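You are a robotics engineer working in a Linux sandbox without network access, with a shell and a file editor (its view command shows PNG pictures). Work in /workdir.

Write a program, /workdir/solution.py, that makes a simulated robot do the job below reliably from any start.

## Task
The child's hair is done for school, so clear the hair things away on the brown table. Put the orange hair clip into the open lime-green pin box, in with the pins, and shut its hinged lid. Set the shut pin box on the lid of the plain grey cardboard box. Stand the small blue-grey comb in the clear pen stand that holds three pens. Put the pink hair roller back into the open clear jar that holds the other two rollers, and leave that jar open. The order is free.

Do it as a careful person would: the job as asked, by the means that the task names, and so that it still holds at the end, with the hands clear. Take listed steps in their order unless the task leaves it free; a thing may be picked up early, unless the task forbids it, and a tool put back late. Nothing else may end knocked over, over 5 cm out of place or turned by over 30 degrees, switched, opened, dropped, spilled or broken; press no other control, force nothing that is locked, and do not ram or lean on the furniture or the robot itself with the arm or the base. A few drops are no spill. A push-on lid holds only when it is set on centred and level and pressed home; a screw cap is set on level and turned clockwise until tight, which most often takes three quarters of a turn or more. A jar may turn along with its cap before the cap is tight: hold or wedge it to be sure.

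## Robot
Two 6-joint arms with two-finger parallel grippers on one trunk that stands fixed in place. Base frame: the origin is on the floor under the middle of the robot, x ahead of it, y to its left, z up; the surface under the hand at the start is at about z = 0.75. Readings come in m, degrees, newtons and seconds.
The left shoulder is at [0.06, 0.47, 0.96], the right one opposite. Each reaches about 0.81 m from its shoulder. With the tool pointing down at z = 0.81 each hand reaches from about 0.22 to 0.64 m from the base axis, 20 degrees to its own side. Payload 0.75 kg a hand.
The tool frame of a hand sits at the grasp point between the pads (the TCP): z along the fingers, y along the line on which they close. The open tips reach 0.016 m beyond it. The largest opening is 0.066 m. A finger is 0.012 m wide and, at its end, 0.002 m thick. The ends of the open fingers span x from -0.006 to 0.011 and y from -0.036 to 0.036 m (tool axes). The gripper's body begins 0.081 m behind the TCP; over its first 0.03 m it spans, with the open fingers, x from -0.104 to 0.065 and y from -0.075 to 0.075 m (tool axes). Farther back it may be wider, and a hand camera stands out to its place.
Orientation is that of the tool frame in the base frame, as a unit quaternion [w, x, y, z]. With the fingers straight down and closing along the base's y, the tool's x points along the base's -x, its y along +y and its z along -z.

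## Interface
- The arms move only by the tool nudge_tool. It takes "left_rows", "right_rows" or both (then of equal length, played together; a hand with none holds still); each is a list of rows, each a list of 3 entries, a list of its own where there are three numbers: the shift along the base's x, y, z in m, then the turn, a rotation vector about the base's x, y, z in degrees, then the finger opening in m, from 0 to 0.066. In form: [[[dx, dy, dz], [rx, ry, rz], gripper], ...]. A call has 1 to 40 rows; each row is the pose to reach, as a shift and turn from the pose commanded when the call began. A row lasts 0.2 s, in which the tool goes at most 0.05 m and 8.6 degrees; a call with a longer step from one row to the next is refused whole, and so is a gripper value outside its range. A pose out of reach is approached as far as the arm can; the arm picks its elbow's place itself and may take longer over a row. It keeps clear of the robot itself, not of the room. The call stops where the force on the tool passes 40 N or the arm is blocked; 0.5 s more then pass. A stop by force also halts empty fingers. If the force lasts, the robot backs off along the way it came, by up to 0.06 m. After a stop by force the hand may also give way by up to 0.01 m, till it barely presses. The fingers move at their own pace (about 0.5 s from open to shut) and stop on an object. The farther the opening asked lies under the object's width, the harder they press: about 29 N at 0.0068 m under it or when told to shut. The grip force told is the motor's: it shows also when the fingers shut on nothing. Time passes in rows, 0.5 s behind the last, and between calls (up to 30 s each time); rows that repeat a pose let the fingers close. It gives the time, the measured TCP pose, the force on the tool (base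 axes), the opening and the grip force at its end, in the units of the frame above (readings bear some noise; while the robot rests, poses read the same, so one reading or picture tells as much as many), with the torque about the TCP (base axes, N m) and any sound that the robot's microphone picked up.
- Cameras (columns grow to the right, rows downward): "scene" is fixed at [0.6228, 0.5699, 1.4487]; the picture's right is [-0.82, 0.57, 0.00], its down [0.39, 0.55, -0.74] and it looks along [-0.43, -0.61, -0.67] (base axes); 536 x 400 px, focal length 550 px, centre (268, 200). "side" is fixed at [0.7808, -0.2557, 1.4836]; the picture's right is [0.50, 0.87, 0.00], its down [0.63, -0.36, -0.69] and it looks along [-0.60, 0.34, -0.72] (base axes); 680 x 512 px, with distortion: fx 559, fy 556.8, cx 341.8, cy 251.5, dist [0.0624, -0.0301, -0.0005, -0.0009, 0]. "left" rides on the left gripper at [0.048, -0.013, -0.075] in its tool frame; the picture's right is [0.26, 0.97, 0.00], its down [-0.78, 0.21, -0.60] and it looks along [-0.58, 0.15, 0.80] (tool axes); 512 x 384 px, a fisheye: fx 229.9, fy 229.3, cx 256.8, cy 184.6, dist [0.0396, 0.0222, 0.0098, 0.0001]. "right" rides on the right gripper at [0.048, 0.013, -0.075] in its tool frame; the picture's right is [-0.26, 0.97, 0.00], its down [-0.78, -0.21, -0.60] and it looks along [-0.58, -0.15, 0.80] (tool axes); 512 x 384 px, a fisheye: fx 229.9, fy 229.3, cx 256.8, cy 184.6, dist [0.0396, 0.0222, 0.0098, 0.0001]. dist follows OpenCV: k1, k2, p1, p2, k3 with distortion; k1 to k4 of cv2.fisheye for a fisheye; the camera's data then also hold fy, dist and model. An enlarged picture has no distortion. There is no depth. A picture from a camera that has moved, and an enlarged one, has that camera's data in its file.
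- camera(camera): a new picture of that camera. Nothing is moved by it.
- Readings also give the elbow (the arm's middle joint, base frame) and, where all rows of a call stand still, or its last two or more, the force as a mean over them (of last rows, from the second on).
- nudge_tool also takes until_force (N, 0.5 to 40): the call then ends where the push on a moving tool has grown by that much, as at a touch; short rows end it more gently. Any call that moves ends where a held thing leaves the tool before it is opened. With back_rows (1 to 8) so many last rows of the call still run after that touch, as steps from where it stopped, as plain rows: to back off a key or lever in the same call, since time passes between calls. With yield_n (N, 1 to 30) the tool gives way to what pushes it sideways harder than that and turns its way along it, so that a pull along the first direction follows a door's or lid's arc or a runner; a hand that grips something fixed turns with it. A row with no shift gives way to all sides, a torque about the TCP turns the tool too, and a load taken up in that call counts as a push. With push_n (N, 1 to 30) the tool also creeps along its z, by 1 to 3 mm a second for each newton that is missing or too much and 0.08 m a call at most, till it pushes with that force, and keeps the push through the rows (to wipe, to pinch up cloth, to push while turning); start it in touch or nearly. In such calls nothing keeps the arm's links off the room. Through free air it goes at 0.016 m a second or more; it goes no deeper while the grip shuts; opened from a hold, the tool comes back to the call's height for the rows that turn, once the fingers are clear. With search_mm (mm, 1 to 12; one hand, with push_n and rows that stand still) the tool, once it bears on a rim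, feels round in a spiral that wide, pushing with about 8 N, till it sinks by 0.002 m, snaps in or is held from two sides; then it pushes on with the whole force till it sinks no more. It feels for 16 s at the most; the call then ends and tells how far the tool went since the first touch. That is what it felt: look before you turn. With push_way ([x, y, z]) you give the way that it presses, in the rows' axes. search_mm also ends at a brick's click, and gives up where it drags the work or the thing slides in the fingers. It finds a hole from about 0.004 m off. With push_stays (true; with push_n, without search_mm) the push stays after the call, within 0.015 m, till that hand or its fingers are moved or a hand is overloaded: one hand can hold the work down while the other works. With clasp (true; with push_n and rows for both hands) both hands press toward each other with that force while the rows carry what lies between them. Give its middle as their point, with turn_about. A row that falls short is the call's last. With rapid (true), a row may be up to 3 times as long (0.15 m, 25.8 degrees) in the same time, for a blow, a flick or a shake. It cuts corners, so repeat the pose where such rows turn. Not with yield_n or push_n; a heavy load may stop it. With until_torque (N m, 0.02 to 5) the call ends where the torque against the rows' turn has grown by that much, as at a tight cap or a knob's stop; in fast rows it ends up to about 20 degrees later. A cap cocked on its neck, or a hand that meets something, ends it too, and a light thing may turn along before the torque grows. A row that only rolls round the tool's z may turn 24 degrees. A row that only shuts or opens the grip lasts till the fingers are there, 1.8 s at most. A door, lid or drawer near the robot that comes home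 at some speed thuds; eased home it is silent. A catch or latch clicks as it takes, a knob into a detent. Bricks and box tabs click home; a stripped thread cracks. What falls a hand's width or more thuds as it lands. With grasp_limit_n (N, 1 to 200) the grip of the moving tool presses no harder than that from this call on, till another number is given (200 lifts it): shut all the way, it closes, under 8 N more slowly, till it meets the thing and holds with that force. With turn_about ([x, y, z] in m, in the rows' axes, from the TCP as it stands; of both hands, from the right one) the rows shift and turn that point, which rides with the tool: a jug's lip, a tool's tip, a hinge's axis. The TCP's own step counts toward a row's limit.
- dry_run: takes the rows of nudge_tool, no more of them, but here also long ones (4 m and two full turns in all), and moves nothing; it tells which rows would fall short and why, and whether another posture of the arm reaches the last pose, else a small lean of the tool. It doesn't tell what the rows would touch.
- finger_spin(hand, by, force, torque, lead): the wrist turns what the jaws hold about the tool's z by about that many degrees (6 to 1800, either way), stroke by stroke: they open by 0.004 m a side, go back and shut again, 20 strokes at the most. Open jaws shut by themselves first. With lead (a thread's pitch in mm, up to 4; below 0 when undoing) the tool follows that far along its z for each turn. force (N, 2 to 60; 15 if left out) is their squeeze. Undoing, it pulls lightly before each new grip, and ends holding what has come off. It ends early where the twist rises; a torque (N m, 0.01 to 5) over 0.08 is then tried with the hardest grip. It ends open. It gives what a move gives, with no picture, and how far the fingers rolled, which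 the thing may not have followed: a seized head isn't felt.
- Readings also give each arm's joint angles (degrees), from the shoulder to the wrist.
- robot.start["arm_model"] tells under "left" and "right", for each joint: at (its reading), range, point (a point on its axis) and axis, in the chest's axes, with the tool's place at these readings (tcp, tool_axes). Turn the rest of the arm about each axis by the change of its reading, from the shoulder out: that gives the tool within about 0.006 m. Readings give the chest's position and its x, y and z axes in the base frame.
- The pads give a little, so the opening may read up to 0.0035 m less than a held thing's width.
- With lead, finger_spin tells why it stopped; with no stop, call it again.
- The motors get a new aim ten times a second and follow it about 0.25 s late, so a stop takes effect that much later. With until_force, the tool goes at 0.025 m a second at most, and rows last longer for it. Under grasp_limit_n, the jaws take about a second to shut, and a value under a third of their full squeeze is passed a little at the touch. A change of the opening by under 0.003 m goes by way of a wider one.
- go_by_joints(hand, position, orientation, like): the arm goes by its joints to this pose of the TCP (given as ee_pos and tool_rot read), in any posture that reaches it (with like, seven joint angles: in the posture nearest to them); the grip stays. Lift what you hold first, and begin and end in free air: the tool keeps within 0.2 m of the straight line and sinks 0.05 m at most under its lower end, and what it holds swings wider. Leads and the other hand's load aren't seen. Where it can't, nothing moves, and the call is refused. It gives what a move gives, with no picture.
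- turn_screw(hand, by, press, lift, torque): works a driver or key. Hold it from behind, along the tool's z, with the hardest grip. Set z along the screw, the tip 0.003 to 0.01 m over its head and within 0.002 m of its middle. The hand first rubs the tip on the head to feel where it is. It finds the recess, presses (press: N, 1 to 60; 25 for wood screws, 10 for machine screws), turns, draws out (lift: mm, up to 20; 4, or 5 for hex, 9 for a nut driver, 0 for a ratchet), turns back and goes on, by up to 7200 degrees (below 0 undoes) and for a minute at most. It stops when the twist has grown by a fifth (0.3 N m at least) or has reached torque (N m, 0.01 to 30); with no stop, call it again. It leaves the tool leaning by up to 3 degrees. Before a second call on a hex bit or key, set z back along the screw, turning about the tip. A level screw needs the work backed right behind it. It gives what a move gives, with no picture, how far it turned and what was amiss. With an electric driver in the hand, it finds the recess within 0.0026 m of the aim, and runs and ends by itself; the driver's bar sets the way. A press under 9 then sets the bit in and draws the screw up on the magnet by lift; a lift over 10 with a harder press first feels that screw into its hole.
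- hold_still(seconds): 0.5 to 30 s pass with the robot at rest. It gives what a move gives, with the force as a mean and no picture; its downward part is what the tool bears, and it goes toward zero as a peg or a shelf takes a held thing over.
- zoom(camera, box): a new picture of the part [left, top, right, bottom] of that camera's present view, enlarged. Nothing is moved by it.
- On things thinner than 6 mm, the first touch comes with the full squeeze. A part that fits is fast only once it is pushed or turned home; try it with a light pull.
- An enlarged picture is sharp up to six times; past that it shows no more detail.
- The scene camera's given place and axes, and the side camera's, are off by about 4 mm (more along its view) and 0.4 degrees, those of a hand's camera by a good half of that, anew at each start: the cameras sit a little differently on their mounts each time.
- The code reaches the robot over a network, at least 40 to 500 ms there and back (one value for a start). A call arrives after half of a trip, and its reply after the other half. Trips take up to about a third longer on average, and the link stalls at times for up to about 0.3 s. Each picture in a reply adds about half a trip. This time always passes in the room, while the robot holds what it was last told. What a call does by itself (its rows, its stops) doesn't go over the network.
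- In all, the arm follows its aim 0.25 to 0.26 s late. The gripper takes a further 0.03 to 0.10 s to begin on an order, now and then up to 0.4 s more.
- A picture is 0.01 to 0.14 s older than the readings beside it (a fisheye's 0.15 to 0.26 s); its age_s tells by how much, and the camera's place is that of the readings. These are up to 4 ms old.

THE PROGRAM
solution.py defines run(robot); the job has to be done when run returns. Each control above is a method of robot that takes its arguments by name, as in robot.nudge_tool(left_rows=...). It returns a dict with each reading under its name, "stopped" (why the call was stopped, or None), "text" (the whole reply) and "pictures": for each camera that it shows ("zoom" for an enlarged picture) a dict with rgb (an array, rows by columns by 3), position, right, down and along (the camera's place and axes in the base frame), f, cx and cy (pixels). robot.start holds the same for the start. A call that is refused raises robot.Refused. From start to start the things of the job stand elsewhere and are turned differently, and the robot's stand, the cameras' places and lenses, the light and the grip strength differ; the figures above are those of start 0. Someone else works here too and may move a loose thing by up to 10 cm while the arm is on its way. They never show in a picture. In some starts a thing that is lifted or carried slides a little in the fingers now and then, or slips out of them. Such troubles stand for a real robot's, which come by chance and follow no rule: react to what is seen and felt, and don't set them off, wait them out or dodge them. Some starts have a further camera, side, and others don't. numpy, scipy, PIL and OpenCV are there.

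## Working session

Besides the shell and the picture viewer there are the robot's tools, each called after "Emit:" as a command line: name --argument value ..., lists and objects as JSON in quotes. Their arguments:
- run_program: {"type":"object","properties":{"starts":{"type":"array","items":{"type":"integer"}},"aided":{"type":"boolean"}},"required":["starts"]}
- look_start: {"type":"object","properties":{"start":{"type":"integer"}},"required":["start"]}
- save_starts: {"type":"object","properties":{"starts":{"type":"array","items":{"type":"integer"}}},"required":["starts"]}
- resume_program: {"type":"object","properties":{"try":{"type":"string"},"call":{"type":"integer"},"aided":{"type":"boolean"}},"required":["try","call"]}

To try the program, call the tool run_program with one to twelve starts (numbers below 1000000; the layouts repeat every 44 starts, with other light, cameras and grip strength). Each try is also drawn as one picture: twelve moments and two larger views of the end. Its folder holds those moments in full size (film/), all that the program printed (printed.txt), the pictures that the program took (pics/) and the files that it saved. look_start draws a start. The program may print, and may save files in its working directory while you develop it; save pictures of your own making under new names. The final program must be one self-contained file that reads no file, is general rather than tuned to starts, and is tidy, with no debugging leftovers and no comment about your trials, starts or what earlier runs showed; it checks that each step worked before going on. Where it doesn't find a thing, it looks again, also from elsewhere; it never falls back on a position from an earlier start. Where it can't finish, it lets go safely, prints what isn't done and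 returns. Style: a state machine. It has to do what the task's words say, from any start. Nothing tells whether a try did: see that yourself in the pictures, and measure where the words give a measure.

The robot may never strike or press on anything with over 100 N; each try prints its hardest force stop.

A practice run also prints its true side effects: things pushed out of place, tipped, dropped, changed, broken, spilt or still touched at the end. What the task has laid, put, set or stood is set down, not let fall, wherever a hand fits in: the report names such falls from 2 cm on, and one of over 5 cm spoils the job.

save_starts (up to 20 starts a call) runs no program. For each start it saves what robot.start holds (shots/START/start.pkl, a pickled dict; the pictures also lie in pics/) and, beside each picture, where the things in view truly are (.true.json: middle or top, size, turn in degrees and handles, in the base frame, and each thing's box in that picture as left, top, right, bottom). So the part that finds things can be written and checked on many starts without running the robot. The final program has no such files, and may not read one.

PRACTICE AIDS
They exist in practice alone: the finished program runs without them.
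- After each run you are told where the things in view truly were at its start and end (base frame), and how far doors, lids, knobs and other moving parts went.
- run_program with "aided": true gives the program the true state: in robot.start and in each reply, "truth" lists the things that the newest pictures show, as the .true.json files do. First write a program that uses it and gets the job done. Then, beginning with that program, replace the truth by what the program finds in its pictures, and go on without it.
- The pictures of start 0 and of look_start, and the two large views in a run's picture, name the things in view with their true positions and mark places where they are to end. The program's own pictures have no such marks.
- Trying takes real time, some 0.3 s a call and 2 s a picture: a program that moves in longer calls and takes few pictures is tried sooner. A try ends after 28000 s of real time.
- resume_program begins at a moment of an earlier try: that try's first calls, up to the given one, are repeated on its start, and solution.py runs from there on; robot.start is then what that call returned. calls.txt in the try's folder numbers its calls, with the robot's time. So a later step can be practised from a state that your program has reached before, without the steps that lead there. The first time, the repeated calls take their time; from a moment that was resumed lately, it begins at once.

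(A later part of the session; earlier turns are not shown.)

```bash
cd /workdir; cat src/40_things.py src/50_sight.py
```

```text
# ---------------------------------------------------------------- the things: their shapes and how they look

def outline(length, width, radius, z):
    """A level rounded rectangle, centred, its length along x."""
    angles = (np.arange(4)[:, None] + np.linspace(0, 1, 5)).ravel() * np.pi / 2
    corners = np.repeat([[1, 1], [-1, 1], [-1, -1], [1, -1]], 5, 0) * [length / 2 - radius, width / 2 - radius]
    return np.c_[corners + radius * np.c_[np.cos(angles), np.sin(angles)], np.full(20, z)]


def circle(radius, z):
    return outline(2 * radius, 2 * radius, radius, z)


def prism(length, width, radius, low, high):
    return np.vstack([outline(length, width, radius, z) for z in (low, high)])


def walls(solid, spacing=0.004):
    """Points on a prism's walls, closest together under its top."""
    loops = [np.vstack([loop, loop[:1]]) for loop in np.split(solid, 2)]
    run = np.r_[0, np.cumsum(norm(np.diff(loops[1], axis=0)) + 1e-9)]
    low, high = (np.stack([np.interp(np.arange(0, run[-1], spacing), run, c) for c in loop.T], -1) for loop in loops)
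    shares = np.linspace(0, 1, 2 + int(norm(high[0] - low[0]) / 0.014))[:, None, None] ** 1.3
    return (high + shares * (low - high)).reshape(-1, 3)


def block(solid, spacing=0.004):
    """Points on a prism's walls and top."""
    top = solid[20:]
    inner = [walls(np.tile(top.mean(0) + (top - top.mean(0)) * k, (2, 1)), 2 * spacing) for k in (0.7, 0.35)]
    return np.unique(np.vstack([walls(solid, spacing), *inner]), axis=0)


def greenness(view):
    r, g, b = view.relative().transpose(2, 0, 1)
    return np.clip(np.minimum(g - b, 2.5 * (g - r) + 0.3) - 0.12, 0, None)


def orangeness(view):
    r, g, b = view.relative().transpose(2, 0, 1)
    return 2 * np.clip(np.minimum(r - g, 1.5 * (g - b)) - 0.06, 0, None)


def blueness(view):
    light, rg, gb = view.cue(View.tones)
    return 5 * np.clip(np.minimum(-gb, -1.5 * rg), -0.1, 0.5) - np.clip(light - 0.3, 0, 1)


def deep_blue(view):
    _, rg, gb = view.cue(View.tones)
    return 10 * np.minimum(-gb - 0.24, -rg - 0.19)


def pinkness(view):
    light, rg, gb = view.cue(View.tones)
    return 0.5 * light + 4 * np.clip(np.minimum(-gb, rg + 0.25), -0.1, 0.25)


def paleness(view):
    light, rg, _ = view.cue(View.tones)
    return light + 2 * np.clip(-rg, 0, 0.3)


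def brightness(view):
    return view.cue(View.tones)[0]


def haze(view):
    light, rg, _ = view.cue(View.tones)
    return light + 8 * np.clip(-rg, -0.1, 0.25)


class Shape:
    """A thing's model, with its origin under its middle.

    The cue is high on the thing and low around it. Solids are convex and known by their silhouettes; rims are
    level loops, with the sign of the cue's step from outside to inside; a lid is solids that swing on the hinge.
    The body is points on its surface.
    It looks the same after a turn by 1 / turns of a circle; 0 stands for a round thing.
    """

    def __init__(self, cue, solids=(), rims=(), body=None, turns=2, lid=()):
        self.cue, self.solids, self.rims, self.turns, self.lid = cue, list(solids), list(rims), turns, lid
        self.points = walls(solids[0]) if body is None else body
        self.girth = np.ptp(self.points[:, :2], axis=0).min() / 2

    def parts(self, angle):
        return self.solids + [swung(part, angle) for part in self.lid] + [rim for rim, _ in self.rims]

    def body(self, angle=0.0):
        return np.vstack([self.points, swung(LID_BODY, angle)]) if self.lid else self.points


def swung(points, angle):
    """Points of the pin box's lid, given from its hinge, with the lid open by the angle."""
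    return Pose(HINGE, turn(0, -angle)).apply(points)


HINGE = np.array([0, 0.030, 0.02])
BOX_HEIGHT, BOX_FLOOR, SHUT_HEIGHT, AJAR = 0.02, 0.004, 0.0267, 5 * RAD
BOX = prism(0.0625, 0.0557, 0.0078, 0, BOX_HEIGHT)
LID = prism(0.064, 0.057, 0.0078, 0.001, 0.0067) - [0, 0.0306, 0]
TAB = prism(0.018, 0.007, 0.0005, 0.001, 0.0035) - [0, 0.061, 0]
BARREL = prism(0.04, 0.004, 0.0005, -0.002, 0.002)
LID_BODY = np.vstack([block(LID), walls(TAB, 0.002), grid([-0.005, 0, 0.005], [-0.06], [-0.006, -0.002])])
CLIP_JAW = np.array([[x, side * y, z] for side in (1, -1)
                     for x, y, z in ((-0.0245, 0.0066, 0.012), (0, 0.0066, 0.0075), (0.025, 0.0055, 0.0025))])
COMB_LENGTH, COMB_WIDTH, COMB_THICKNESS = 0.0977, 0.0288, 0.003
GREY_BOX_HEIGHT = 0.063
ROLLER_RADIUS, ROLLER_HEIGHT = 0.011, 0.06
ROLLER = prism(0.022, 0.022, ROLLER_RADIUS, 0, ROLLER_HEIGHT)
RING = [(circle(0.0114, ROLLER_HEIGHT), 1), (circle(0.008, ROLLER_HEIGHT), -1)]
JAR_HEIGHT, JAR_FLOOR = 0.089, 0.004
STAND_SIDE, STAND_HEIGHT, STAND_FLOOR = 0.0687, 0.077, 0.003
DIVIDERS = [prism(0.002, 0.064, 0, STAND_FLOOR, 0.07) + [0.003, 0, 0],
            prism(0.035, 0.002, 0, STAND_FLOOR, 0.07) + [-0.0145, 0.0155, 0]]

# The red, the orange and the lilac pen: how well a colour fits, and from what height up it has that colour.
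PEN_LENGTH, PEN_RADIUS = 0.133, 0.0042
PEN_COLOURS = ((lambda rg, gb: 2 * np.minimum(rg - 0.3, 1 - 4 * gb), 0.088),
               (lambda rg, gb: 5 * np.minimum(rg + 0.05, gb), 0.088),
               (lambda rg, gb: 14 * np.min([-gb - 0.05, rg - gb + 0.04, 0.1 - rg], 0), 0.0))

SHAPES = {
    "pin box": Shape(greenness, [BOX], turns=1, lid=[LID, TAB, BARREL],
                     body=np.vstack([walls(BOX), walls(prism(0.0575, 0.051, 0.0055, 0.01, BOX_HEIGHT), 0.003)])),
    "clip": Shape(orangeness, [np.vstack([outline(0.05, 0.0115, 0.0005, 0), CLIP_JAW])], turns=1,
                  body=walls(prism(0.05, 0.012, 0.0005, 0, 0.008), 0.003)),
    "comb": Shape(blueness, [prism(COMB_LENGTH, COMB_WIDTH, 0.001, 0, COMB_THICKNESS)]),
    "grey box": Shape(paleness, rims=[(outline(0.092, 0.072, 0.001, GREY_BOX_HEIGHT), 1)],
                      body=block(prism(0.092, 0.072, 0.001, 0, GREY_BOX_HEIGHT), 0.008)),
    "roller": Shape(pinkness, [ROLLER], turns=0, body=walls(ROLLER, 0.003)),
    "lying roller": Shape(pinkness, rims=[(outline(ROLLER_HEIGHT, 0.024, 0.001, ROLLER_RADIUS), 1)], body=ROLLER),
    "ring": Shape(brightness, rims=RING, turns=0, body=walls(ROLLER, 0.003)),
    "jar": Shape(haze, [np.vstack([circle(0.0335, 0), circle(0.0325, 0.088)])], turns=0,
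                 body=np.vstack([walls(prism(0.067, 0.067, 0.0335, 0, JAR_HEIGHT), 0.008),
                                 walls(prism(0.061, 0.061, 0.0305, 0.08, JAR_HEIGHT), 0.003)])),
    "stand": Shape(haze, [prism(STAND_SIDE, STAND_SIDE, 0.003, 0, STAND_HEIGHT)], turns=4,
                   body=np.vstack([walls(prism(STAND_SIDE, STAND_SIDE, 0.003, 0, STAND_HEIGHT), 0.008),
                                   walls(prism(0.0637, 0.0637, 0.001, 0.075, STAND_HEIGHT), 0.003)])),
    "dividers": Shape(haze, DIVIDERS, turns=1, body=np.vstack([walls(d, 0.003) for d in DIVIDERS])),
}


# ---------------------------------------------------------------- finding things in pictures

Sighting = namedtuple("Sighting", "pose angle quality")


def on_table(shift, twist):
    """The ways, one a row, in which a standing thing's pose may be off."""
    return np.array([[shift, 0, 0, 0, 0, 0], [0, shift, 0, 0, 0, 0], [0, 0, 0, 0, 0, twist]])


def pivoting(thing, pivot, shifts, turns):
    """The ways in which a thing may be off: shifted along the pivot's axes, or turned about them by some degrees."""
    spins = pivot.R.T * np.array(turns)[:, None] * RAD
    return np.vstack([np.c_[pivot.R.T * np.array(shifts)[:, None], 0 * spins],
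                      np.c_[np.cross(spins, thing.p - pivot.p), spins]])


def edge_probes(view, shape, parts):
    """Points along the edges that the view shows: two corners each, the share between them, and a sign."""
    probes, first = [], 0
    signs = [1] * (len(parts) - len(shape.rims)) + [sign for _, sign in shape.rims]
    pixels = [np.float32(view.project(part)) for part in parts]
    rings = [cv2.convexHull(px, returnPoints=False).ravel() for px in pixels]
    for index, (part, px, ring, sign) in enumerate(zip(parts, pixels, rings, signs)):
        ends = np.roll(ring, -1)
        run = np.r_[0, np.cumsum(norm(px[ends] - px[ring]) + 1e-3)]
        count = max(int(norm(np.ptp(part, axis=0)) / 0.0013), 32)
        at = np.interp((np.arange(count) + 0.5) / count * run[-1], run, np.arange(len(run)))
        a, b, share = ring[at.astype(int)], ends[at.astype(int)], at % 1
        free, spots = np.ones(count, bool), px[a] + share[:, None] * (px[b] - px[a])
        for other in (pixels[k][rings[k]] for k in range(len(parts)) if shape.lid and k != index):
            outward = unit(np.roll(other, -1, 0) - other)[:, ::-1] * [1, -1]
            free[1:] &= ((spots[1:, None] - other) * outward).sum(-1).max(1) > 1
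        probes.append(np.c_[first + a, first + b, share, np.full(count, sign)][free])
        first += len(part)
    a, b, share, sign = np.vstack(probes).T
    return a.astype(int), b.astype(int), share[:, None], sign[:, None]


def edge_profiles(view, shape, parts, moved, reach, width):
    """How edge-like the picture is across each probe, and how far each of the moved models shifts the probe."""
    a, b, share, sign = edge_probes(view, shape, parts)
    corners = np.vstack(parts)
    along = unit(corners[b] - corners[a])
    points = corners[a] + share * (corners[b] - corners[a])
    px = view.project(points)
    tangent = unit(view.project(points + 1e-4 * along) - px)
    normal = tangent[:, ::-1] * [1, -1]
    scale = view.f[0] / np.median(norm(points - view.pose.p))
    span, sigma = int(2 * reach * scale) + 12, max(2 * width * scale, 1.2)
    across = px[:, None] + normal[:, None] * np.arange(-span, span + 1)[:, None] / 2
    lines = [np.float32(np.clip(across + k * tangent[:, None], -1e4, 1e4)) for k in (-1.3, 0, 1.3)]
    values = np.mean([cv2.remap(view.cue(shape.cue), line, None, cv2.INTER_LINEAR) for line in lines], 0)
    shown = cv2.remap(view.cue(View.shown), lines[1], None, cv2.INTER_NEAREST)
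    step = -np.gradient(gaussian_filter1d(values, sigma, axis=1), axis=1) * 2.5 * sigma * sign
    shown = minimum_filter1d(shown, 2 * int(sigma) + 3, axis=1)
    response = np.where(step > 0, 1, 0.3) * step / (np.abs(step) + 0.4) * shown
    shifts = ((view.project(moved[:, a] + share * (moved[:, b] - moved[:, a])) - px) * normal).sum(-1) * 2
    return response, shown[:, span], shifts, min(scale / 1500, 1)


def fit(views, shape, pose, modes, angle=0.0, sweep=0.0):
    """The pose near the given one, within about two of each mode, at which the model's edges meet the pictures'."""
    random = np.random.default_rng(0)
    count, at = len(modes) + 1, np.zeros(len(modes) + 1)

    def placed(x):
        return [pose.nudged(x[:-1] @ modes).apply(part) for part in shape.parts(angle + x[-1] * sweep)]

    quality, scale = 0.0, 1.0
    while True:
        parts = placed(at)
        moved = np.array([np.vstack(placed(at + 0.01 * e)) for e in np.eye(count)])
        reach = 100 * scale * norm(norm(moved - np.vstack(parts)).T).max()
        looks = [edge_profiles(v, shape, parts, moved, 2.5 * reach, 0.15 * reach) for v in views]
        seen = max(sum(weight * shown.sum() for _, shown, _, weight in looks),
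                   0.5 * sum(weight * len(shown) for _, shown, _, weight in looks))

        def rate(steps):
            total = 0
            for response, _, shifts, weight in looks:
                rows, columns = response.shape
                index = np.clip(100 * np.float32(steps) @ np.float32(shifts) + columns / 2, 0, columns - 1)
                total = total + weight * response[np.arange(rows), index.astype(np.int32)].sum(1)
            return total / seen - 0.002 * ((at + steps) ** 2).sum(1)

        steps = np.vstack([np.zeros(count), random.uniform(-2, 2, (250 * count, count)) * scale])
        for keep, spread in ((12, 0.3), (6, 0.12), (3, 0.05)):
            steps = steps[np.argsort(-rate(steps))[:keep]]
            steps = np.vstack([steps, np.repeat(steps, 300 // keep, 0) + random.normal(size=(300, count)) * spread * scale])
        rating = rate(steps)
        at, quality = at + steps[np.argsort(-rating)[:8]].mean(0), rating.max()
        if reach < 0.002:
            return Sighting(pose.nudged(at[:-1] @ modes), angle + at[-1] * sweep, quality)
        scale *= 0.3


def candidates(views, shape, count, near, span, z=TABLE):
    """The likeliest standing poses of a thing, from matching its outlines to the pictures laid on their levels."""
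    cell = 0.001 if shape.rims is RING else 0.002
    xs, ys = (np.arange(a, b, cell) for a, b in zip(near[:2] - span - 0.012, near[:2] + span + 0.012))
    loops = shape.rims + [(solid[:20] * [1, 1, 0] + level * UP, 1) for solid in shape.solids
                          for level in {0, round(solid[20:, 2].mean(), 3)}]
    layers = []
    for loop, _ in loops:
        points = grid(xs, ys, [z + loop[0, 2]]).reshape(len(xs), len(ys), 3)
        slopes, seen = 0, 0.5
        for view in views:
            shown = cv2.erode(view.sample(view.cue(View.shown), points), np.ones((5, 5)))
            step = np.array(np.gradient(blur(view.sample(view.cue(shape.cue), points), 0.8))) * 3
            slopes, seen = slopes + shown * step / (np.hypot(*step) + 0.4), seen + shown
        layers.append(np.float32(slopes / np.sqrt(seen * np.maximum(seen, 0.5 + 0.6 * len(views)))))
    half = int(max(norm(loop[:, :2]).max() for loop, _ in loops) / cell) + 4
    yaws = np.arange(0, 2 * np.pi / max(shape.turns, 2), 7.5 * RAD) if shape.turns else [0.0]
    scores = np.zeros((len(yaws), len(xs), len(ys)), np.float32)
    for score, yaw in zip(scores, yaws):
        for layer, (loop, sign) in zip(layers, loops):
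            corners = ((loop @ turn(2, yaw).T)[:, 1::-1] / cell + half) * 16
            inside = cv2.fillConvexPoly(np.zeros((2 * half + 1,) * 2, np.uint8), np.int32(corners), 255, cv2.LINE_8, 4)
            kernels = np.float32(np.gradient(blur(np.float32(inside), 0.8)))
            kernels *= sign / np.hypot(*kernels).sum() / len(loops)
            score += sum(cv2.filter2D(g, -1, k, borderType=cv2.BORDER_CONSTANT) for g, k in zip(layer, kernels))
    best, found = scores.max(0), []
    for _ in range(count):
        i, j = np.unravel_index(best.argmax(), best.shape)
        found.append(Sighting(standing(xs[i], ys[j], yaws[scores[:, i, j].argmax()], z), 0.0, float(best[i, j])))
        cv2.circle(best, (int(j), int(i)), max(int(0.012 / cell), half // 2), -1, -1)
    return found


def strength(views, cue, points):
    """How strongly the views that show each point agree on the cue there."""
    shown = np.array([view.sample(view.cue(View.shown), points[None])[0] for view in views])
    values = np.array([view.sample(view.cue(cue), points[None])[0] for view in views])
    return (np.clip(values, 0, 0.5) * shown).sum(0) / np.maximum(shown.sum(0), min(len(views), 2))


def find_pens(views, stand):
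    """The pens in the stand, as pairs of ends in its frame: thin leaning lines that end in a cap of their colour."""
    cell, half = 0.0015, 50
    across, levels = cell * np.arange(-half, half + 1), np.linspace(0.03, 0.108, 14)
    steps = np.round(4.8 * turn(2, np.arange(8) * np.pi / 8)[:, :2, 0]).astype(int)
    votes = np.zeros((len(levels), len(across), len(across), len(PEN_COLOURS)), np.float32)
    for layer, level in zip(votes, levels):
        points, seen = stand.apply(grid(across, across, [level])).reshape(len(across), -1, 3), 0.2
        for view in views:
            light, rg, gb = (blur(view.sample(c, points), 0.8) for c in view.cue(View.tones))
            colour = np.dstack([light, 3 * rg, 3 * gb])
            ridge = np.sqrt(np.max([((colour - np.roll(colour, s, (0, 1))) * (colour - np.roll(colour, -s, (0, 1))))
                                    .sum(-1).clip(0) for s in steps], 0))
            like = np.dstack([ridge / (ridge + 0.3) * (np.clip(likeness(rg, gb), 0, 1) if level > start else 1)
                              for likeness, start in PEN_COLOURS])
            weight = view.sample(view.cue(View.shown), points) * min(view.f[0] / norm(view.pose.p - stand.p) / 1000, 1)
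            layer += weight[..., None] * np.log(0.1 + like)
            seen = seen + weight[..., None]
        layer[:] = blur(np.exp((layer - 0.4) / seen), 0.8) * (3 if level > 0.088 else 1)
    ends = grid(*[np.arange(-0.029, 0.03, 0.003)] * 2, *[np.arange(-0.06, 0.061, 0.002)] * 2)
    tops = np.array([STAND_FLOOR, STAND_HEIGHT, *levels])
    lines = ends[:, :2] + (tops[:, None, None] - STAND_FLOOR) / (levels[-1] - STAND_FLOOR) * (ends[:, 2:] - ends[:, :2])
    lines = lines[:, np.abs(lines[1]).max(-1) < STAND_SIDE / 2 - 0.003]
    i, j = np.round(lines[2:] / cell + half).astype(int).transpose(2, 0, 1)
    pens = []
    for score in votes[np.arange(len(levels))[:, None], i, j].mean(0).T:
        foot, top = np.c_[lines[:, score > 0.97 * score.max()].mean(1), tops][[0, -1]]
        pens.append((foot, foot + PEN_LENGTH * unit(top - foot)))
    return pens
```

```bash
cd /workdir; cat src/60_plan.py
```

```text
# ---------------------------------------------------------------- choosing grasps and places

# The hand behind its fingers: the rail, the camera, the housing opposite it and the wrist, as low and high corners.
HAND_BOXES = np.array([[[-0.031, -0.077, -0.119], [0.028, 0.077, -0.088]], [[0, -0.03, -0.125], [0.062, 0.03, -0.086]],
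                       [[-0.118, -0.025, -0.16], [0, 0.025, -0.103]], [[-0.038, -0.035, -0.29], [0.032, 0.035, -0.119]]])
HAND_CORNERS = np.vstack([grid(*box.T) for box in HAND_BOXES])
ROBOT_PLATE = grid(np.arange(0.03, 0.16, 0.03), np.arange(-0.55, 0.56, 0.02), [0.79, 0.82, 0.85])
RISE, STAND_OFF = 0.03 * UP, 0.055
SLANTS = np.vstack([np.zeros(3), 0.6 * turn(2, np.arange(8) * np.pi / 4)[:, :, 0]])

# Hand poses in a thing's frame with a cost each, the opening to come with, and the thing's width between the pads.
Grasps = namedtuple("Grasps", "hands costs opening width")
# Poses for a thing, each with a cost and the shift to where its way in begins, and how far the fingers may open there.
Places = namedtuple("Places", "poses costs rises play")
Plan = namedtuple("Plan", "cost arm grasp place rise")
NO_PLAN = Plan(np.inf, None, None, None, None)


def hand_gap(hands, opening, points):
    """How far each hand pose stays from the points and, but for its fingertips, from the table."""
    p, R = hands.p.reshape(-1, 3), hands.R.reshape(-1, 3, 3)
    fingers = grid([-0.0052, 0.0052], [-opening / 2, opening / 2], [0])
    gaps = np.minimum((R[:, 2] @ HAND_CORNERS.T).min(1), (R[:, 2] @ fingers.T).min(1) + 0.02) + p[:, 2] - TABLE
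    for part in (np.s_[i:i + 24] for i in range(0, len(p), 24)):
        middles = p[part] - 0.13 * R[part, :, 2]
        near = points[(np.abs(points - middles.mean(0)) < 0.18 + np.ptp(middles, axis=0)).all(1)]
        if len(near):
            axes = np.float32(R[part].transpose(2, 0, 1))
            x, y, z = axes @ np.float32(near.T) - (axes * np.float32(p[part])).sum(-1, keepdims=True)
            y, back = np.abs(y), np.clip(-z, 0, 0.058)
            out = y - opening / 2
            beside = 0.95 * (np.abs(x) - 0.0052 - 0.335 * back + 0.2 * np.maximum(out, 0))
            across = np.maximum(0.05 * back - out, 0.9 * (out - 0.0023 - 0.455 * back))
            gap = np.maximum(np.maximum(beside, across), np.maximum(z, -0.1 - z))
            for low, high in np.float32(HAND_BOXES):
                gap = np.minimum(gap, np.maximum(np.maximum(np.maximum(low[0] - x, x - high[0]), y - high[1]),
                                                 np.maximum(low[2] - z, z - high[2])))
            gaps[part] = np.minimum(gaps[part], gap.min(1))
    return gaps.reshape(hands.p.shape[:-1])


def gap_cost(gap):
    return np.where(gap > 0, 6 * np.clip(1 - gap / 0.009, 0, 1) ** 2 + 0.5 * np.clip(1 - gap / 0.025, 0, 1), np.inf)


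def lowering_cost(hands, rises, opening, points):
    """The cost of how near the hands come to the points on their way in to these poses."""
    rises = np.broadcast_to(rises, hands.p.shape)
    _, first, same = np.unique(np.round(np.c_[hands.p * 2000, hands.R.reshape(-1, 9) * 50, rises * 200]), axis=0,
                               return_index=True, return_inverse=True)
    hands, rises, gaps = hands[first], rises[first], np.ones(len(first))
    for share in np.linspace(0, 1, 2 + int(norm(rises).max() / 0.02)) ** 1.5:
        left = gaps > 0
        gaps[left] = np.minimum(gaps[left], hand_gap(hands[left].shifted(share * rises[left]), opening, points))
    return gap_cost(gaps)[same.ravel()]


def reach_cost(arm, hands, rises=RISE):
    """The cost of how near the arm comes to its limits, and of how poorly its camera sees the table."""
    low, high = arm.joints_for(hands), arm.joints_for(hands.shifted(rises))
    slack = np.where(np.abs(high - low).max(-1) < 1, np.minimum(arm.slack(low), arm.slack(high)), -1)
    view = np.arccos(np.clip(-hands.R[..., 2, :] @ arm.mount.R[:, 2], -1, 1))
    return np.where(slack > 0, 2 * np.clip(1 - slack / (14 * RAD), 0, 1) ** 2 + 0.3 * view ** 4, np.inf)


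def pinches(spots, pitches, rolls=(0,)):
    """Hand poses and their costs; a spot is where the lowest fingertip corner's level is met, and a heading."""
    index, flip, pitch, roll = grid(range(len(spots)), [0, np.pi], np.array(pitches) * RAD, np.array(rolls) * RAD).T
    spots = np.array(spots, float)[index.astype(int)]
    R = turn(2, spots[:, 3] + flip) @ turn(0, roll) @ turn(1, pitch) @ DOWNWARD
    lift = 0.0052 * np.abs(np.sin(pitch)) + 0.012 * np.abs(np.sin(roll))
    return Pose(spots[:, :3] + lift[:, None] * UP, R), 0.5 * pitch ** 2 + (roll / (11 * RAD)) ** 2


def grasps_of(name, seen):
    """The ways to take a thing as it stands or lies."""
    pose, pitches = seen.pose, range(-50, 51, 5)

    def spot(x, y, z, heading=0.0):
        return [*pose.apply(np.array([[x, y, z]]))[0], pose.yaw + heading]

    if name == "comb":
        ends = [spot(side * (COMB_LENGTH / 2 - 0.011), 0, 0) for side in (1, -1)]
        (hands, costs), opening, width = pinches(ends, pitches), 0.048, COMB_WIDTH
    elif name == "clip":
        middle = [*spot(-0.002, 0, 0.005)[:2], pose.apply(SHAPES[name].body())[:, 2].min() + 0.001, pose.yaw]
        (hands, costs), opening, width = pinches([middle], pitches, range(-18, 19, 6)), 0.028, 0.012
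    elif name == "roller" and upright(pose):
        top = pose.apply(ROLLER[np.argsort(pose.apply(ROLLER)[:, 2])[20:]]).mean(0) - 0.01 * UP
        spots = [[*top, heading] for heading in np.arange(12) * np.pi / 12]
        (hands, costs), opening, width = pinches(spots, range(-42, 43, 6)), 0.044, 2 * ROLLER_RADIUS
    elif name == "roller":
        ends = [[*spot(0, 0, z)[:2], spot(0, 0, z)[2] - 0.006, np.arctan2(pose.R[1, 2], pose.R[0, 2])]
                for z in (0.01, ROLLER_HEIGHT - 0.01)]
        (hands, costs), opening, width = pinches(ends, pitches), 0.044, 2 * ROLLER_RADIUS
    elif seen.angle < 10 * RAD:
        beside_tab = [spot(side * x, 0.0007, z) for side in (1, -1) for x, z in ((0.01, 0.005), (0.015, 0.008), (0.02, 0.011))]
        (hands, costs), opening, width = pinches(beside_tab, pitches), FULLY_OPEN, 0.059
        costs += ((pose.inv() @ hands).p[:, 0] / 0.015) ** 4 / 3
    else:
        sides = [spot(side * 0.03, y, 0.01, np.pi / 2) for side in (1, -1) for y in (-0.012, -0.004)]
        front = [spot(x, -0.0267, 0.01) for x in (-0.012, 0.012)]
        (hands, costs), opening, width = pinches(sides + front, range(-45, 46, 9), (-8, 0, 8)), 0.018, 0.0025
    return Grasps(pose.inv() @ hands, costs, opening, width)


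def picking_costs(arm, grasps, pose, points):
    hands = pose @ grasps.hands
    costs = grasps.costs + reach_cost(arm, hands)
    able = np.isfinite(costs)
    if able.any():
        costs[able] += lowering_cost(hands[able], RISE, grasps.opening, points)
    return costs


def placing_costs(arm, grasps, places, points, wanted=True):
    """The cost of each place, one a column, for each wanted grasp."""
    hands = places.poses[None] @ grasps.hands[:, None]
    costs = np.where(np.reshape(wanted, (-1, 1)), places.costs + reach_cost(arm, hands, places.rises), np.inf)
    able = np.isfinite(costs)
    if able.any():
        costs[able] += lowering_cost(hands[able], places.rises[able.nonzero()[1]], grasps.width + places.play, points)
    return costs


def room(poses, body, points, way=UP):
    """How far a thing stays from the points on its way in to each pose, all of them at one height."""
    above = points[points[:, 2] > poses[0].apply(body)[:, 2].min()]
    flat = np.eye(3) - np.outer(way, way)
    return cKDTree(above @ flat).query(poses.apply(body) @ flat)[0].min(-1)


def varied(poses, costs, rises, play, turns=Pose()[None]):
    """Each of the poses in each of the thing's own equivalent turns."""
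    a, b = grid(np.flatnonzero(np.isfinite(costs)), range(len(turns))).astype(int).T
    return Places(poses[a] @ turns[b], costs[a], np.broadcast_to(rises, poses.p.shape)[a], play)


def about(middle, *rotations):
    """Every combination of the rotations, as turns about the middle point."""
    R = np.array([np.linalg.multi_dot([np.eye(3), *combination]) for combination in itertools.product(*rotations)])
    return Pose(middle, R) @ Pose(-np.array(middle))


HALF_TURNS = [turn(axis, [0, np.pi]) for axis in range(3)]
ROLLER_TURNS = about([0, 0, ROLLER_HEIGHT / 2], turn(2, np.arange(24) * np.pi / 12), HALF_TURNS[0])


def places_in_jar(jar, points):
    """Beside the other rollers: in where there is most room, then a little towards the middle for the fingers."""
    spots = grid(*[np.arange(-0.02, 0.0201, 0.001)] * 2)
    spots = spots[norm(spots) < 0.02]
    gaps = room(jar @ standing(*spots.T, z=JAR_FLOOR), circle(ROLLER_RADIUS, 0), points)
    entry = spots[gaps.argmax()]
    inwards, fall = grid([0, 0.002, 0.004], np.arange(0.002, 0.018, 0.003)).T
    poses = jar @ standing(*(entry - inwards[:, None] * unit(entry)).T, z=JAR_FLOOR + fall)
    rises = (jar @ standing(*(entry + inwards[:, None] * unit(entry)).T, z=JAR_HEIGHT + 0.02)).p - poses.p
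    return varied(poses, (fall / 0.014) ** 2 + (inwards / 0.005) ** 2, rises, 0.004, ROLLER_TURNS)


def places_in_stand(stand, points):
    """Upright or leaning a little; room counts most at the rim, since lower down the pens and walls guide it."""
    points = points[norm(points - stand.p - 0.07 * UP) < 0.1]
    edge = np.linspace([COMB_LENGTH / 2, -COMB_WIDTH / 2, 0], [COMB_LENGTH / 2, COMB_WIDTH / 2, 0], 11)
    middle = COMB_THICKNESS / 2 * UP
    spots = grid(np.arange(-0.029, 0.0291, 0.001), np.arange(-0.018, 0.0181, 0.003))
    found = []
    for yaw, lean, height in grid(np.arange(24) * np.pi / 12, [0, 10 * RAD], [0.002, 0.011, 0.019]):
        tilted = Pose(R=turn(1, lean + np.pi / 2)) @ Pose(-edge[5] - middle)
        poses = stand @ standing(0, 0, yaw, STAND_FLOOR + height) @ standing(*spots.T, z=0) @ tilted
        way = -poses.R[0, :, 0]
        deep, high = (room(poses, edge + middle, points[points[:, 2] > TABLE + level], way) - COMB_THICKNESS / 2
                      for level in (0, 0.055))
        costs = gap_cost(np.minimum(high, deep + 0.005)) + 0.1 * gap_cost(deep) + (height / 0.019) ** 2
        found.append((costs.min(), poses.p[costs.argmin()], poses.R[0], way * (STAND_HEIGHT + 0.015 - height)))
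    costs, p, R, rises = map(np.array, zip(*found))
    costs[costs > costs.min() + 5] = np.inf
    return varied(Pose(p, R), costs, rises, 0.008, about(middle, HALF_TURNS[0], HALF_TURNS[2]))


def places_in_box(box, clip, points):
    lying = Pose([0, 0, 0.006], turn(2, -clip.yaw) @ clip.R) @ Pose([0, 0, -0.006])
    y, yaw, tip, roll = grid([-0.005, 0], np.arange(-45, 46, 15) * RAD, [-0.2, 0, 0.2], [-0.25, 0, 0.25]).T
    height = BOX_FLOOR + 0.003 + 0.025 * np.abs(tip) + 0.008 * np.abs(roll)
    poses = box @ standing(0, y, yaw, height) @ Pose(R=turn(1, tip) @ turn(0, roll)) @ lying
    costs = 0.5 * gap_cost(room(poses, SHAPES["clip"].body(), points) - 0.001) + (tip / 0.2) ** 2 + (roll / 0.35) ** 2
    return varied(poses, costs, RISE, 0.007, about([0, 0, 0], HALF_TURNS[2]))


def places_on_grey_box(grey_box):
    yaw = np.arange(24) * np.pi / 12
    return varied(grey_box @ standing(0, 0, yaw, GREY_BOX_HEIGHT), 0.4 * np.sin(2 * yaw) ** 2, RISE, 0.007)


def best_plan(arms, grasps, pose, places, pick_points, place_points):
    """The cheapest way for one arm to take the thing from its pose to one of the places."""
    plans = []
    for arm in arms:
        picking = picking_costs(arm, grasps, pose, pick_points)
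        costs = picking[:, None] + placing_costs(arm, grasps, places, place_points, picking < picking.min() + 5)
        g, p = np.nonzero(np.isfinite(costs))
        if len(g):
            swing = arm.joints_for(places.poses[p] @ grasps.hands[g]) - arm.joints_for(pose @ grasps.hands[g])
            costs = costs[g, p] + 0.15 * np.abs(swing).max(-1) ** 2
            best = costs.argmin()
            plans.append(Plan(costs[best], arm, grasps.hands[g[best]], places.poses[p[best]], places.rises[p[best]]))
    return min(plans, key=lambda plan: plan.cost, default=NO_PLAN)


def cost_by_pose(arms, hands, costs, poses):
    """For a thing at each of the poses, the least cost over the arms and over the hand poses in its frame."""
    least = np.full(len(poses), np.inf)
    for arm, cost in zip(arms, costs):
        for index in np.argsort(cost)[:30]:
            if np.isfinite(cost[index]):
                least = np.minimum(least, cost[index] + reach_cost(arm, poses @ hands[index]))
    return least


def lid_sweep(angle):
    """A fingertip's way, in the pin box's frame, from behind the open lid round the hinge to the shut lid's top."""
    angles = (angle + 24 * RAD) * (1 - np.linspace(0, 1, 91) ** 1.3)
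    return HINGE + turn(0, -angles) @ [0, -0.047, SHUT_HEIGHT - BOX_HEIGHT]


def plan_shutting(arms, box, points, box_points):
    """The cheapest arm and hand orientation to swing the lid shut with; the plan's place is where it sets out."""
    sweep = box.pose.apply(lid_sweep(box.angle))
    hands, costs = pinches([[0, 0, 0, box.pose.yaw + k * np.pi / 6] for k in range(6)], range(-45, 46, 15), (-12, 0, 12))
    start = Pose(sweep[0], hands.R)
    costs = 0.5 * costs + lowering_cost(start, RISE, 0, np.vstack([points, box_points]))
    costs += sum(gap_cost(hand_gap(Pose(tip, hands.R), 0, points)) for tip in sweep[[40, 65, 90]])
    costs += 3 * np.clip(hands.R[:, :, 2] @ box.pose.R[:, 1], 0, 1) ** 2
    plans = []
    for arm in arms:
        path = arm.joints_for(Pose(sweep[:, None], hands.R))
        total = costs + np.max([reach_cost(arm, Pose(tip, hands.R)) for tip in sweep[::18]], 0)
        total[np.ptp(path, axis=0).max(-1) > 1.2] = np.inf
        plans.append(Plan(total.min(), arm, None, start[total.argmin()], RISE))
    return min(plans, key=lambda plan: plan.cost)


def vantage(arm, target, distance, heading, points):
    """A hand pose that looks down at the target, as steeply as the arm can, with its cost."""
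    tilt, further = grid(np.arange(0, 51, 10) * RAD, [0, 0.03, 0.06]).T
    R = turn(2, np.arctan2(*(target - arm.shoulder)[1::-1])) @ turn(1, -tilt) @ turn(2, heading) @ DOWNWARD
    hands = Pose(target + 0.015 * R[..., 0] - (distance + further)[:, None] * R[..., 2], R)
    able = (arm.slack(arm.joints_for(hands)) > 2 * RAD) & (hand_gap(hands, FULLY_OPEN, points) > 0.025)
    costs = np.where(able, tilt ** 2 + 5 * further, np.inf)
    return costs.min(), hands[costs.argmin()]


def clearance(hands, opening, load, points):
    """How far each hand pose keeps the hand and its load from the points and from the table."""
    carried = hands.apply(load)
    near = points[((points > carried.min((0, 1)) - 0.04) & (points < carried.max((0, 1)) + 0.04)).all(1)]
    gaps = cKDTree(np.vstack([near, [0, 0, 0]])).query(carried)[0]
    return np.minimum(np.minimum(gaps, carried[..., 2] - TABLE).min(-1), hand_gap(hands, opening, points))


def route(arm, goal, load, points, pace):
    """Joint positions up, across and down to the goal, no higher than it takes to keep the hand and its load clear."""
    def gaps(path):
        return clearance(arm.true_pose(path), arm.opening, load, points)

    def ease(q, slant):
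        return np.minimum(gaps(arm.raised(q, 0.06, slant)), 0.014).mean() - 0.001 * norm(slant)

    ends, best = (arm.q, arm.joints_for(goal)), (0.004, None)
    slants = [SLANTS[0] if ease(q, SLANTS[0]) > 0.013 else max(SLANTS, key=lambda slant: ease(q, slant)) for q in ends]
    for level in TABLE + np.arange(0, 0.31, 0.025):
        up, down = (arm.raised(q, max(level - pose.p[2], 0), slant) for q, pose, slant in zip(ends, (arm.pose, goal), slants))
        count = 2 * int(np.abs((down[-1] - up[-1]) * [1, 1, 1, 0.7, 0.7, 0.6]).max() / pace) + 3
        across = np.linspace(up[-1], down[-1], count)
        gap = gaps(across).min()
        if gap > best[0] and all(leg.min() > min(0.003, leg[0] - 0.001) for leg in (gaps(up), gaps(down))):
            best = gap, np.vstack([up[1:], across[::2], down[::-1]])
            if gap > 0.022:
                break
    if best[1] is None or arm.slack(ends[1]) < -2 * RAD:
        raise Trouble(f"the {arm.name} arm finds no clear way")
    return best[1]
```

```bash
cd /workdir; cat src/70_scene.py
```

```text
# ---------------------------------------------------------------- what is known of the table

# The least quality at which a fit counts as the thing, in the order in which things are looked for.
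CONVINCING = {"pin box": 0.25, "grey box": 0.25, "jar": 0.2, "stand": 0.2, "comb": 0.28, "clip": 0.15, "roller": 0.22}
HOLDERS = {"roller": "jar", "comb": "stand", "clip": "pin box", "pin box": "grey box"}
ON_ITS_SIDE = Pose([0, 0, ROLLER_RADIUS], turn(1, np.pi / 2)) @ Pose([0, 0, -ROLLER_HEIGHT / 2])
PEN_CAPS = grid(*[np.arange(-0.05, 0.05, 0.003)] * 2, np.arange(0.09, 0.125, 0.008))
STAND_INSIDE = grid(*[np.arange(-0.03, 0.031, 0.003)] * 2, np.arange(0.02, 0.08, 0.006))
NOTHING = Sighting(Pose(), 0.0, 0.0)


def best_of(sightings):
    return max(sightings, key=lambda seen: seen.quality, default=NOTHING)


def shape_of(name, pose):
    return SHAPES["ring" if name == "roller" and upright(pose) else name]


def rings_in(views, jar):
    """The rollers that stand in the jar."""
    rough = candidates(views, SHAPES["ring"], 5, jar.p, 0.025, TABLE + JAR_FLOOR)
    fine = [fit(views, SHAPES["ring"], seen.pose, on_table(0.001, 0)) for seen in rough]
    rings = []
    for seen in sorted(fine, key=lambda seen: -seen.quality):
        if (seen.quality > 0.18 and norm(seen.pose.p - jar.p) < 0.025
                and all(norm(seen.pose.p - ring.p) > 0.018 for ring in rings)):
            rings.append(seen.pose)
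    return rings


class Scene:
    """The job's things with what they hold, and the heights of everything else."""

    def __init__(self):
        self.table = TableMap()
        self.things, self.contents = {}, {}
        self.latched = False
        self.clutter = ROBOT_PLATE

    def pose(self, name):
        if name not in self.things:
            raise Trouble(f"the {name} has not been found")
        return self.things[name].pose

    def body(self, name):
        points = SHAPES[name].body(self.things[name].angle)
        return self.pose(name).apply(np.vstack([points, self.contents.get(name, points[:0])]))

    def points(self, *but):
        return np.vstack([self.clutter] + [self.body(name) for name in self.things if name not in but])

    def _vacant(self, name, pose):
        return all(norm((pose.p - seen.pose.p)[:2]) > 0.8 * (SHAPES[name].girth + SHAPES[other].girth)
                   for other, seen in self.things.items() if other != name)

    def _guesses(self, name, views, near, span, lying=False):
        """Rough sightings of a thing, in each way that it may be turned."""
        form = name if name != "roller" else "lying roller" if lying else "ring"
        quarters = {"pin box": range(4), "clip": (0, 2)}.get(name, [0])
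        angles = np.array([0, 35, 70, 100]) * RAD if name == "pin box" and not self.latched else [0.0]
        rough = [seen for seen in candidates(views, SHAPES[form], 6, near, span) if self._vacant(name, seen.pose)]
        return [Sighting(seen.pose @ standing(0, 0, quarter * np.pi / 2, 0) @ (ON_ITS_SIDE if lying else Pose()), angle, 0)
                for seen in rough[:4] if seen.quality > 0.6 * rough[0].quality for quarter in quarters for angle in angles]

    def refit(self, name, views, seen, spread=1.0):
        shape = shape_of(name, seen.pose)
        twist = 0 if shape.turns == 0 and upright(seen.pose) else 4 * RAD
        return fit(views, shape, seen.pose, on_table(0.003, twist) * spread, seen.angle, 0 if self.latched else 6 * RAD * spread)

    def _best_guess(self, name, views, guesses):
        """The best fit among the guesses; the jar must hold rollers and the stand pens."""
        found = [self.refit(name, views, guess, 1.5) for guess in guesses]
        if name == "jar":
            found = [seen for seen in found if rings_in(views, seen.pose)]
        if name == "stand":
            found = [seen for seen in found if strength(views, orangeness, seen.pose.apply(PEN_CAPS)).max() > 0.1]
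        return best_of(found)

    def find(self, name, views):
        """Looks for a thing anywhere within reach; tells whether it is there."""
        self.things.pop(name, None)
        self.latched &= name != "pin box"
        for lying in (False, True)[:1 + (name == "roller")]:
            guesses = self._guesses(name, views, np.array([0.42, 0.04]), np.array([0.25, 0.44]), lying)
            seen = self._best_guess(name, views, guesses)
            if seen.quality > CONVINCING[name]:
                self.things[name] = seen
                return True
        return False

    def follow(self, name, views):
        """Finds a thing again at or near its last place; tells whether it is there."""
        last = self.things[name]
        here = self.refit(name, views, last)
        away = [guess for guess in self._guesses(name, views, last.pose.p, 0.12, not upright(last.pose))
                if norm((guess.pose.p - here.pose.p)[:2]) > 0.005 or here.quality < 1.3 * CONVINCING[name]]
        there = self._best_guess(name, views, away)
        seen = there if there.quality > 1.15 * here.quality else here
        if seen.quality < CONVINCING[name] * (0.7 if seen is here else 1):
            return False
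        step = 2 * np.pi / (SHAPES[name].turns or 360)
        back = step * np.round(wrap(last.pose.yaw - seen.pose.yaw) / step) if upright(seen.pose) else 0
        self.things[name] = seen._replace(pose=seen.pose @ standing(0, 0, back, 0))
        return True

    def confirm(self, name, view):
        """Tells whether the view plainly shows the thing in its place."""
        seen = self.refit(name, [view], self.things[name])
        if seen.quality < CONVINCING[name] or norm(seen.pose.p - self.pose(name).p) > 0.003:
            return False
        self.things[name] = seen
        return True

    def is_stowed(self, name, views):
        """Tells whether the thing is seen where it is to end."""
        holder = self.pose(HOLDERS[name])
        if name == "roller":
            return self.study_jar(views) > 2
        if name == "comb":
            return (strength(views, deep_blue, holder.apply(STAND_INSIDE)) > 0.3).sum() > 30
        floor, tilt = (BOX_FLOOR, 8) if name == "clip" else (GREY_BOX_HEIGHT, 1)
        rough = [seen.pose @ standing(0, 0, yaw, 0) for seen in candidates(views, SHAPES[name], 2, holder.p, 0.025, TABLE + floor)
                 for yaw in np.arange(0, 2 * np.pi, np.pi if name == "clip" else np.pi / 2)]
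        seen = best_of(fit(views, SHAPES[name], pose, pivoting(pose, pose, [0.003, 0.003, 0.001], [tilt, tilt, 5]))
                       for pose in rough)
        if seen.quality < CONVINCING[name]:
            return False
        self.things[name], placed = seen, holder.inv() @ seen.pose
        if name == "clip":
            return (np.abs(placed.apply(SHAPES[name].solids[0])) < [0.0315, 0.028, 0.027]).all()
        return (np.abs(placed.p[:2]) < [0.025, 0.018]).all()

    def study_jar(self, views):
        """Notes where the rollers in the jar stand; gives their number."""
        jar = self.pose("jar")
        rings = rings_in(views, jar)
        if len(rings) >= 2:
            self.contents["jar"] = np.vstack([(jar.inv() @ ring).apply(SHAPES["roller"].body()) for ring in rings])
        return len(rings)

    def study_stand(self, views):
        """Notes which way round the stand's dividers are and how its pens lean."""
        turned = [self.pose("stand") @ standing(0, 0, quarter * np.pi / 2, 0) for quarter in range(4)]
        stand = max(turned, key=lambda pose: fit(views, SHAPES["dividers"], pose, on_table(0.0006, 0.3 * RAD)).quality)
        pens = [np.linspace(foot, top, 30)[:, None] + circle(PEN_RADIUS, 0)[::3] for foot, top in find_pens(views, stand)]
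        self.things["stand"] = self.things["stand"]._replace(pose=stand)
        self.contents["stand"] = np.vstack([SHAPES["dividers"].body(), np.reshape(pens, (-1, 3))])

    def stow(self, name):
        """Counts a thing among its holder's contents from now on."""
        if name in self.things:
            points = self.pose(HOLDERS[name]).inv().apply(self.body(name))
            self.contents[HOLDERS[name]] = np.vstack([points, self.contents.get(HOLDERS[name], points[:0])])
            del self.things[name]

    def map_clutter(self, views):
        """Whatever no picture sees bare wood through is taken as filled, from the table up."""
        xs, ys, zs = np.arange(0.18, 0.82, 0.004), np.arange(-0.44, 0.56, 0.004), np.arange(0.002, 0.14, 0.005)
        voxels = grid(xs, ys, TABLE + zs).reshape(len(xs), -1, 3)
        free = sum(view.sample(cv2.erode(np.float32(view.bare()), np.ones((2, 2))), voxels) > 0.98 for view in views)
        heights = 0.005 * np.cumprod(free.reshape(len(xs), len(ys), -1) == 0, 2).sum(2)
        cells = grid(xs, ys)
        known = cKDTree(np.vstack([[0, 0, 0]] + [self.body(name) for name in self.things])[:, :2]).query(cells)[0] < 0.014
        known = binary_fill_holes(known.reshape(heights.shape))
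        heights *= ~known & self.table.covers(cells, 0.02).reshape(heights.shape)
        heights = heights[:len(xs) // 2 * 2, :len(ys) // 2 * 2].reshape(len(xs) // 2, 2, -1, 2).max((1, 3)).ravel()
        tops = np.c_[grid(xs[1::2] - 0.002, ys[1::2] - 0.002), heights]
        columns = np.vstack([tops - depth * UP for depth in np.arange(0, 0.14, 0.04)])
        self.clutter = np.vstack([ROBOT_PLATE, columns[columns[:, 2] > 0.001] + TABLE * UP])

    def free_spots(self, name):
        """Poses on the bare table with room for the thing, and a cost for each that falls with the room."""
        spots = grid(np.arange(0.22, 0.6, 0.02), np.arange(-0.3, 0.4, 0.02))
        radius = norm(SHAPES[name].points[:, :2]).max()
        gaps = cKDTree(self.points(name)[:, :2]).query(spots)[0] - radius
        good = (gaps > 0.012) & self.table.covers(spots, radius + 0.035)
        index, yaw = grid(np.flatnonzero(good), np.arange(12) * np.pi / 6).T
        return standing(*spots[index.astype(int)].T, yaw), 3 * np.clip(1 - gaps[index.astype(int)] / 0.07, 0, 1) ** 2
```

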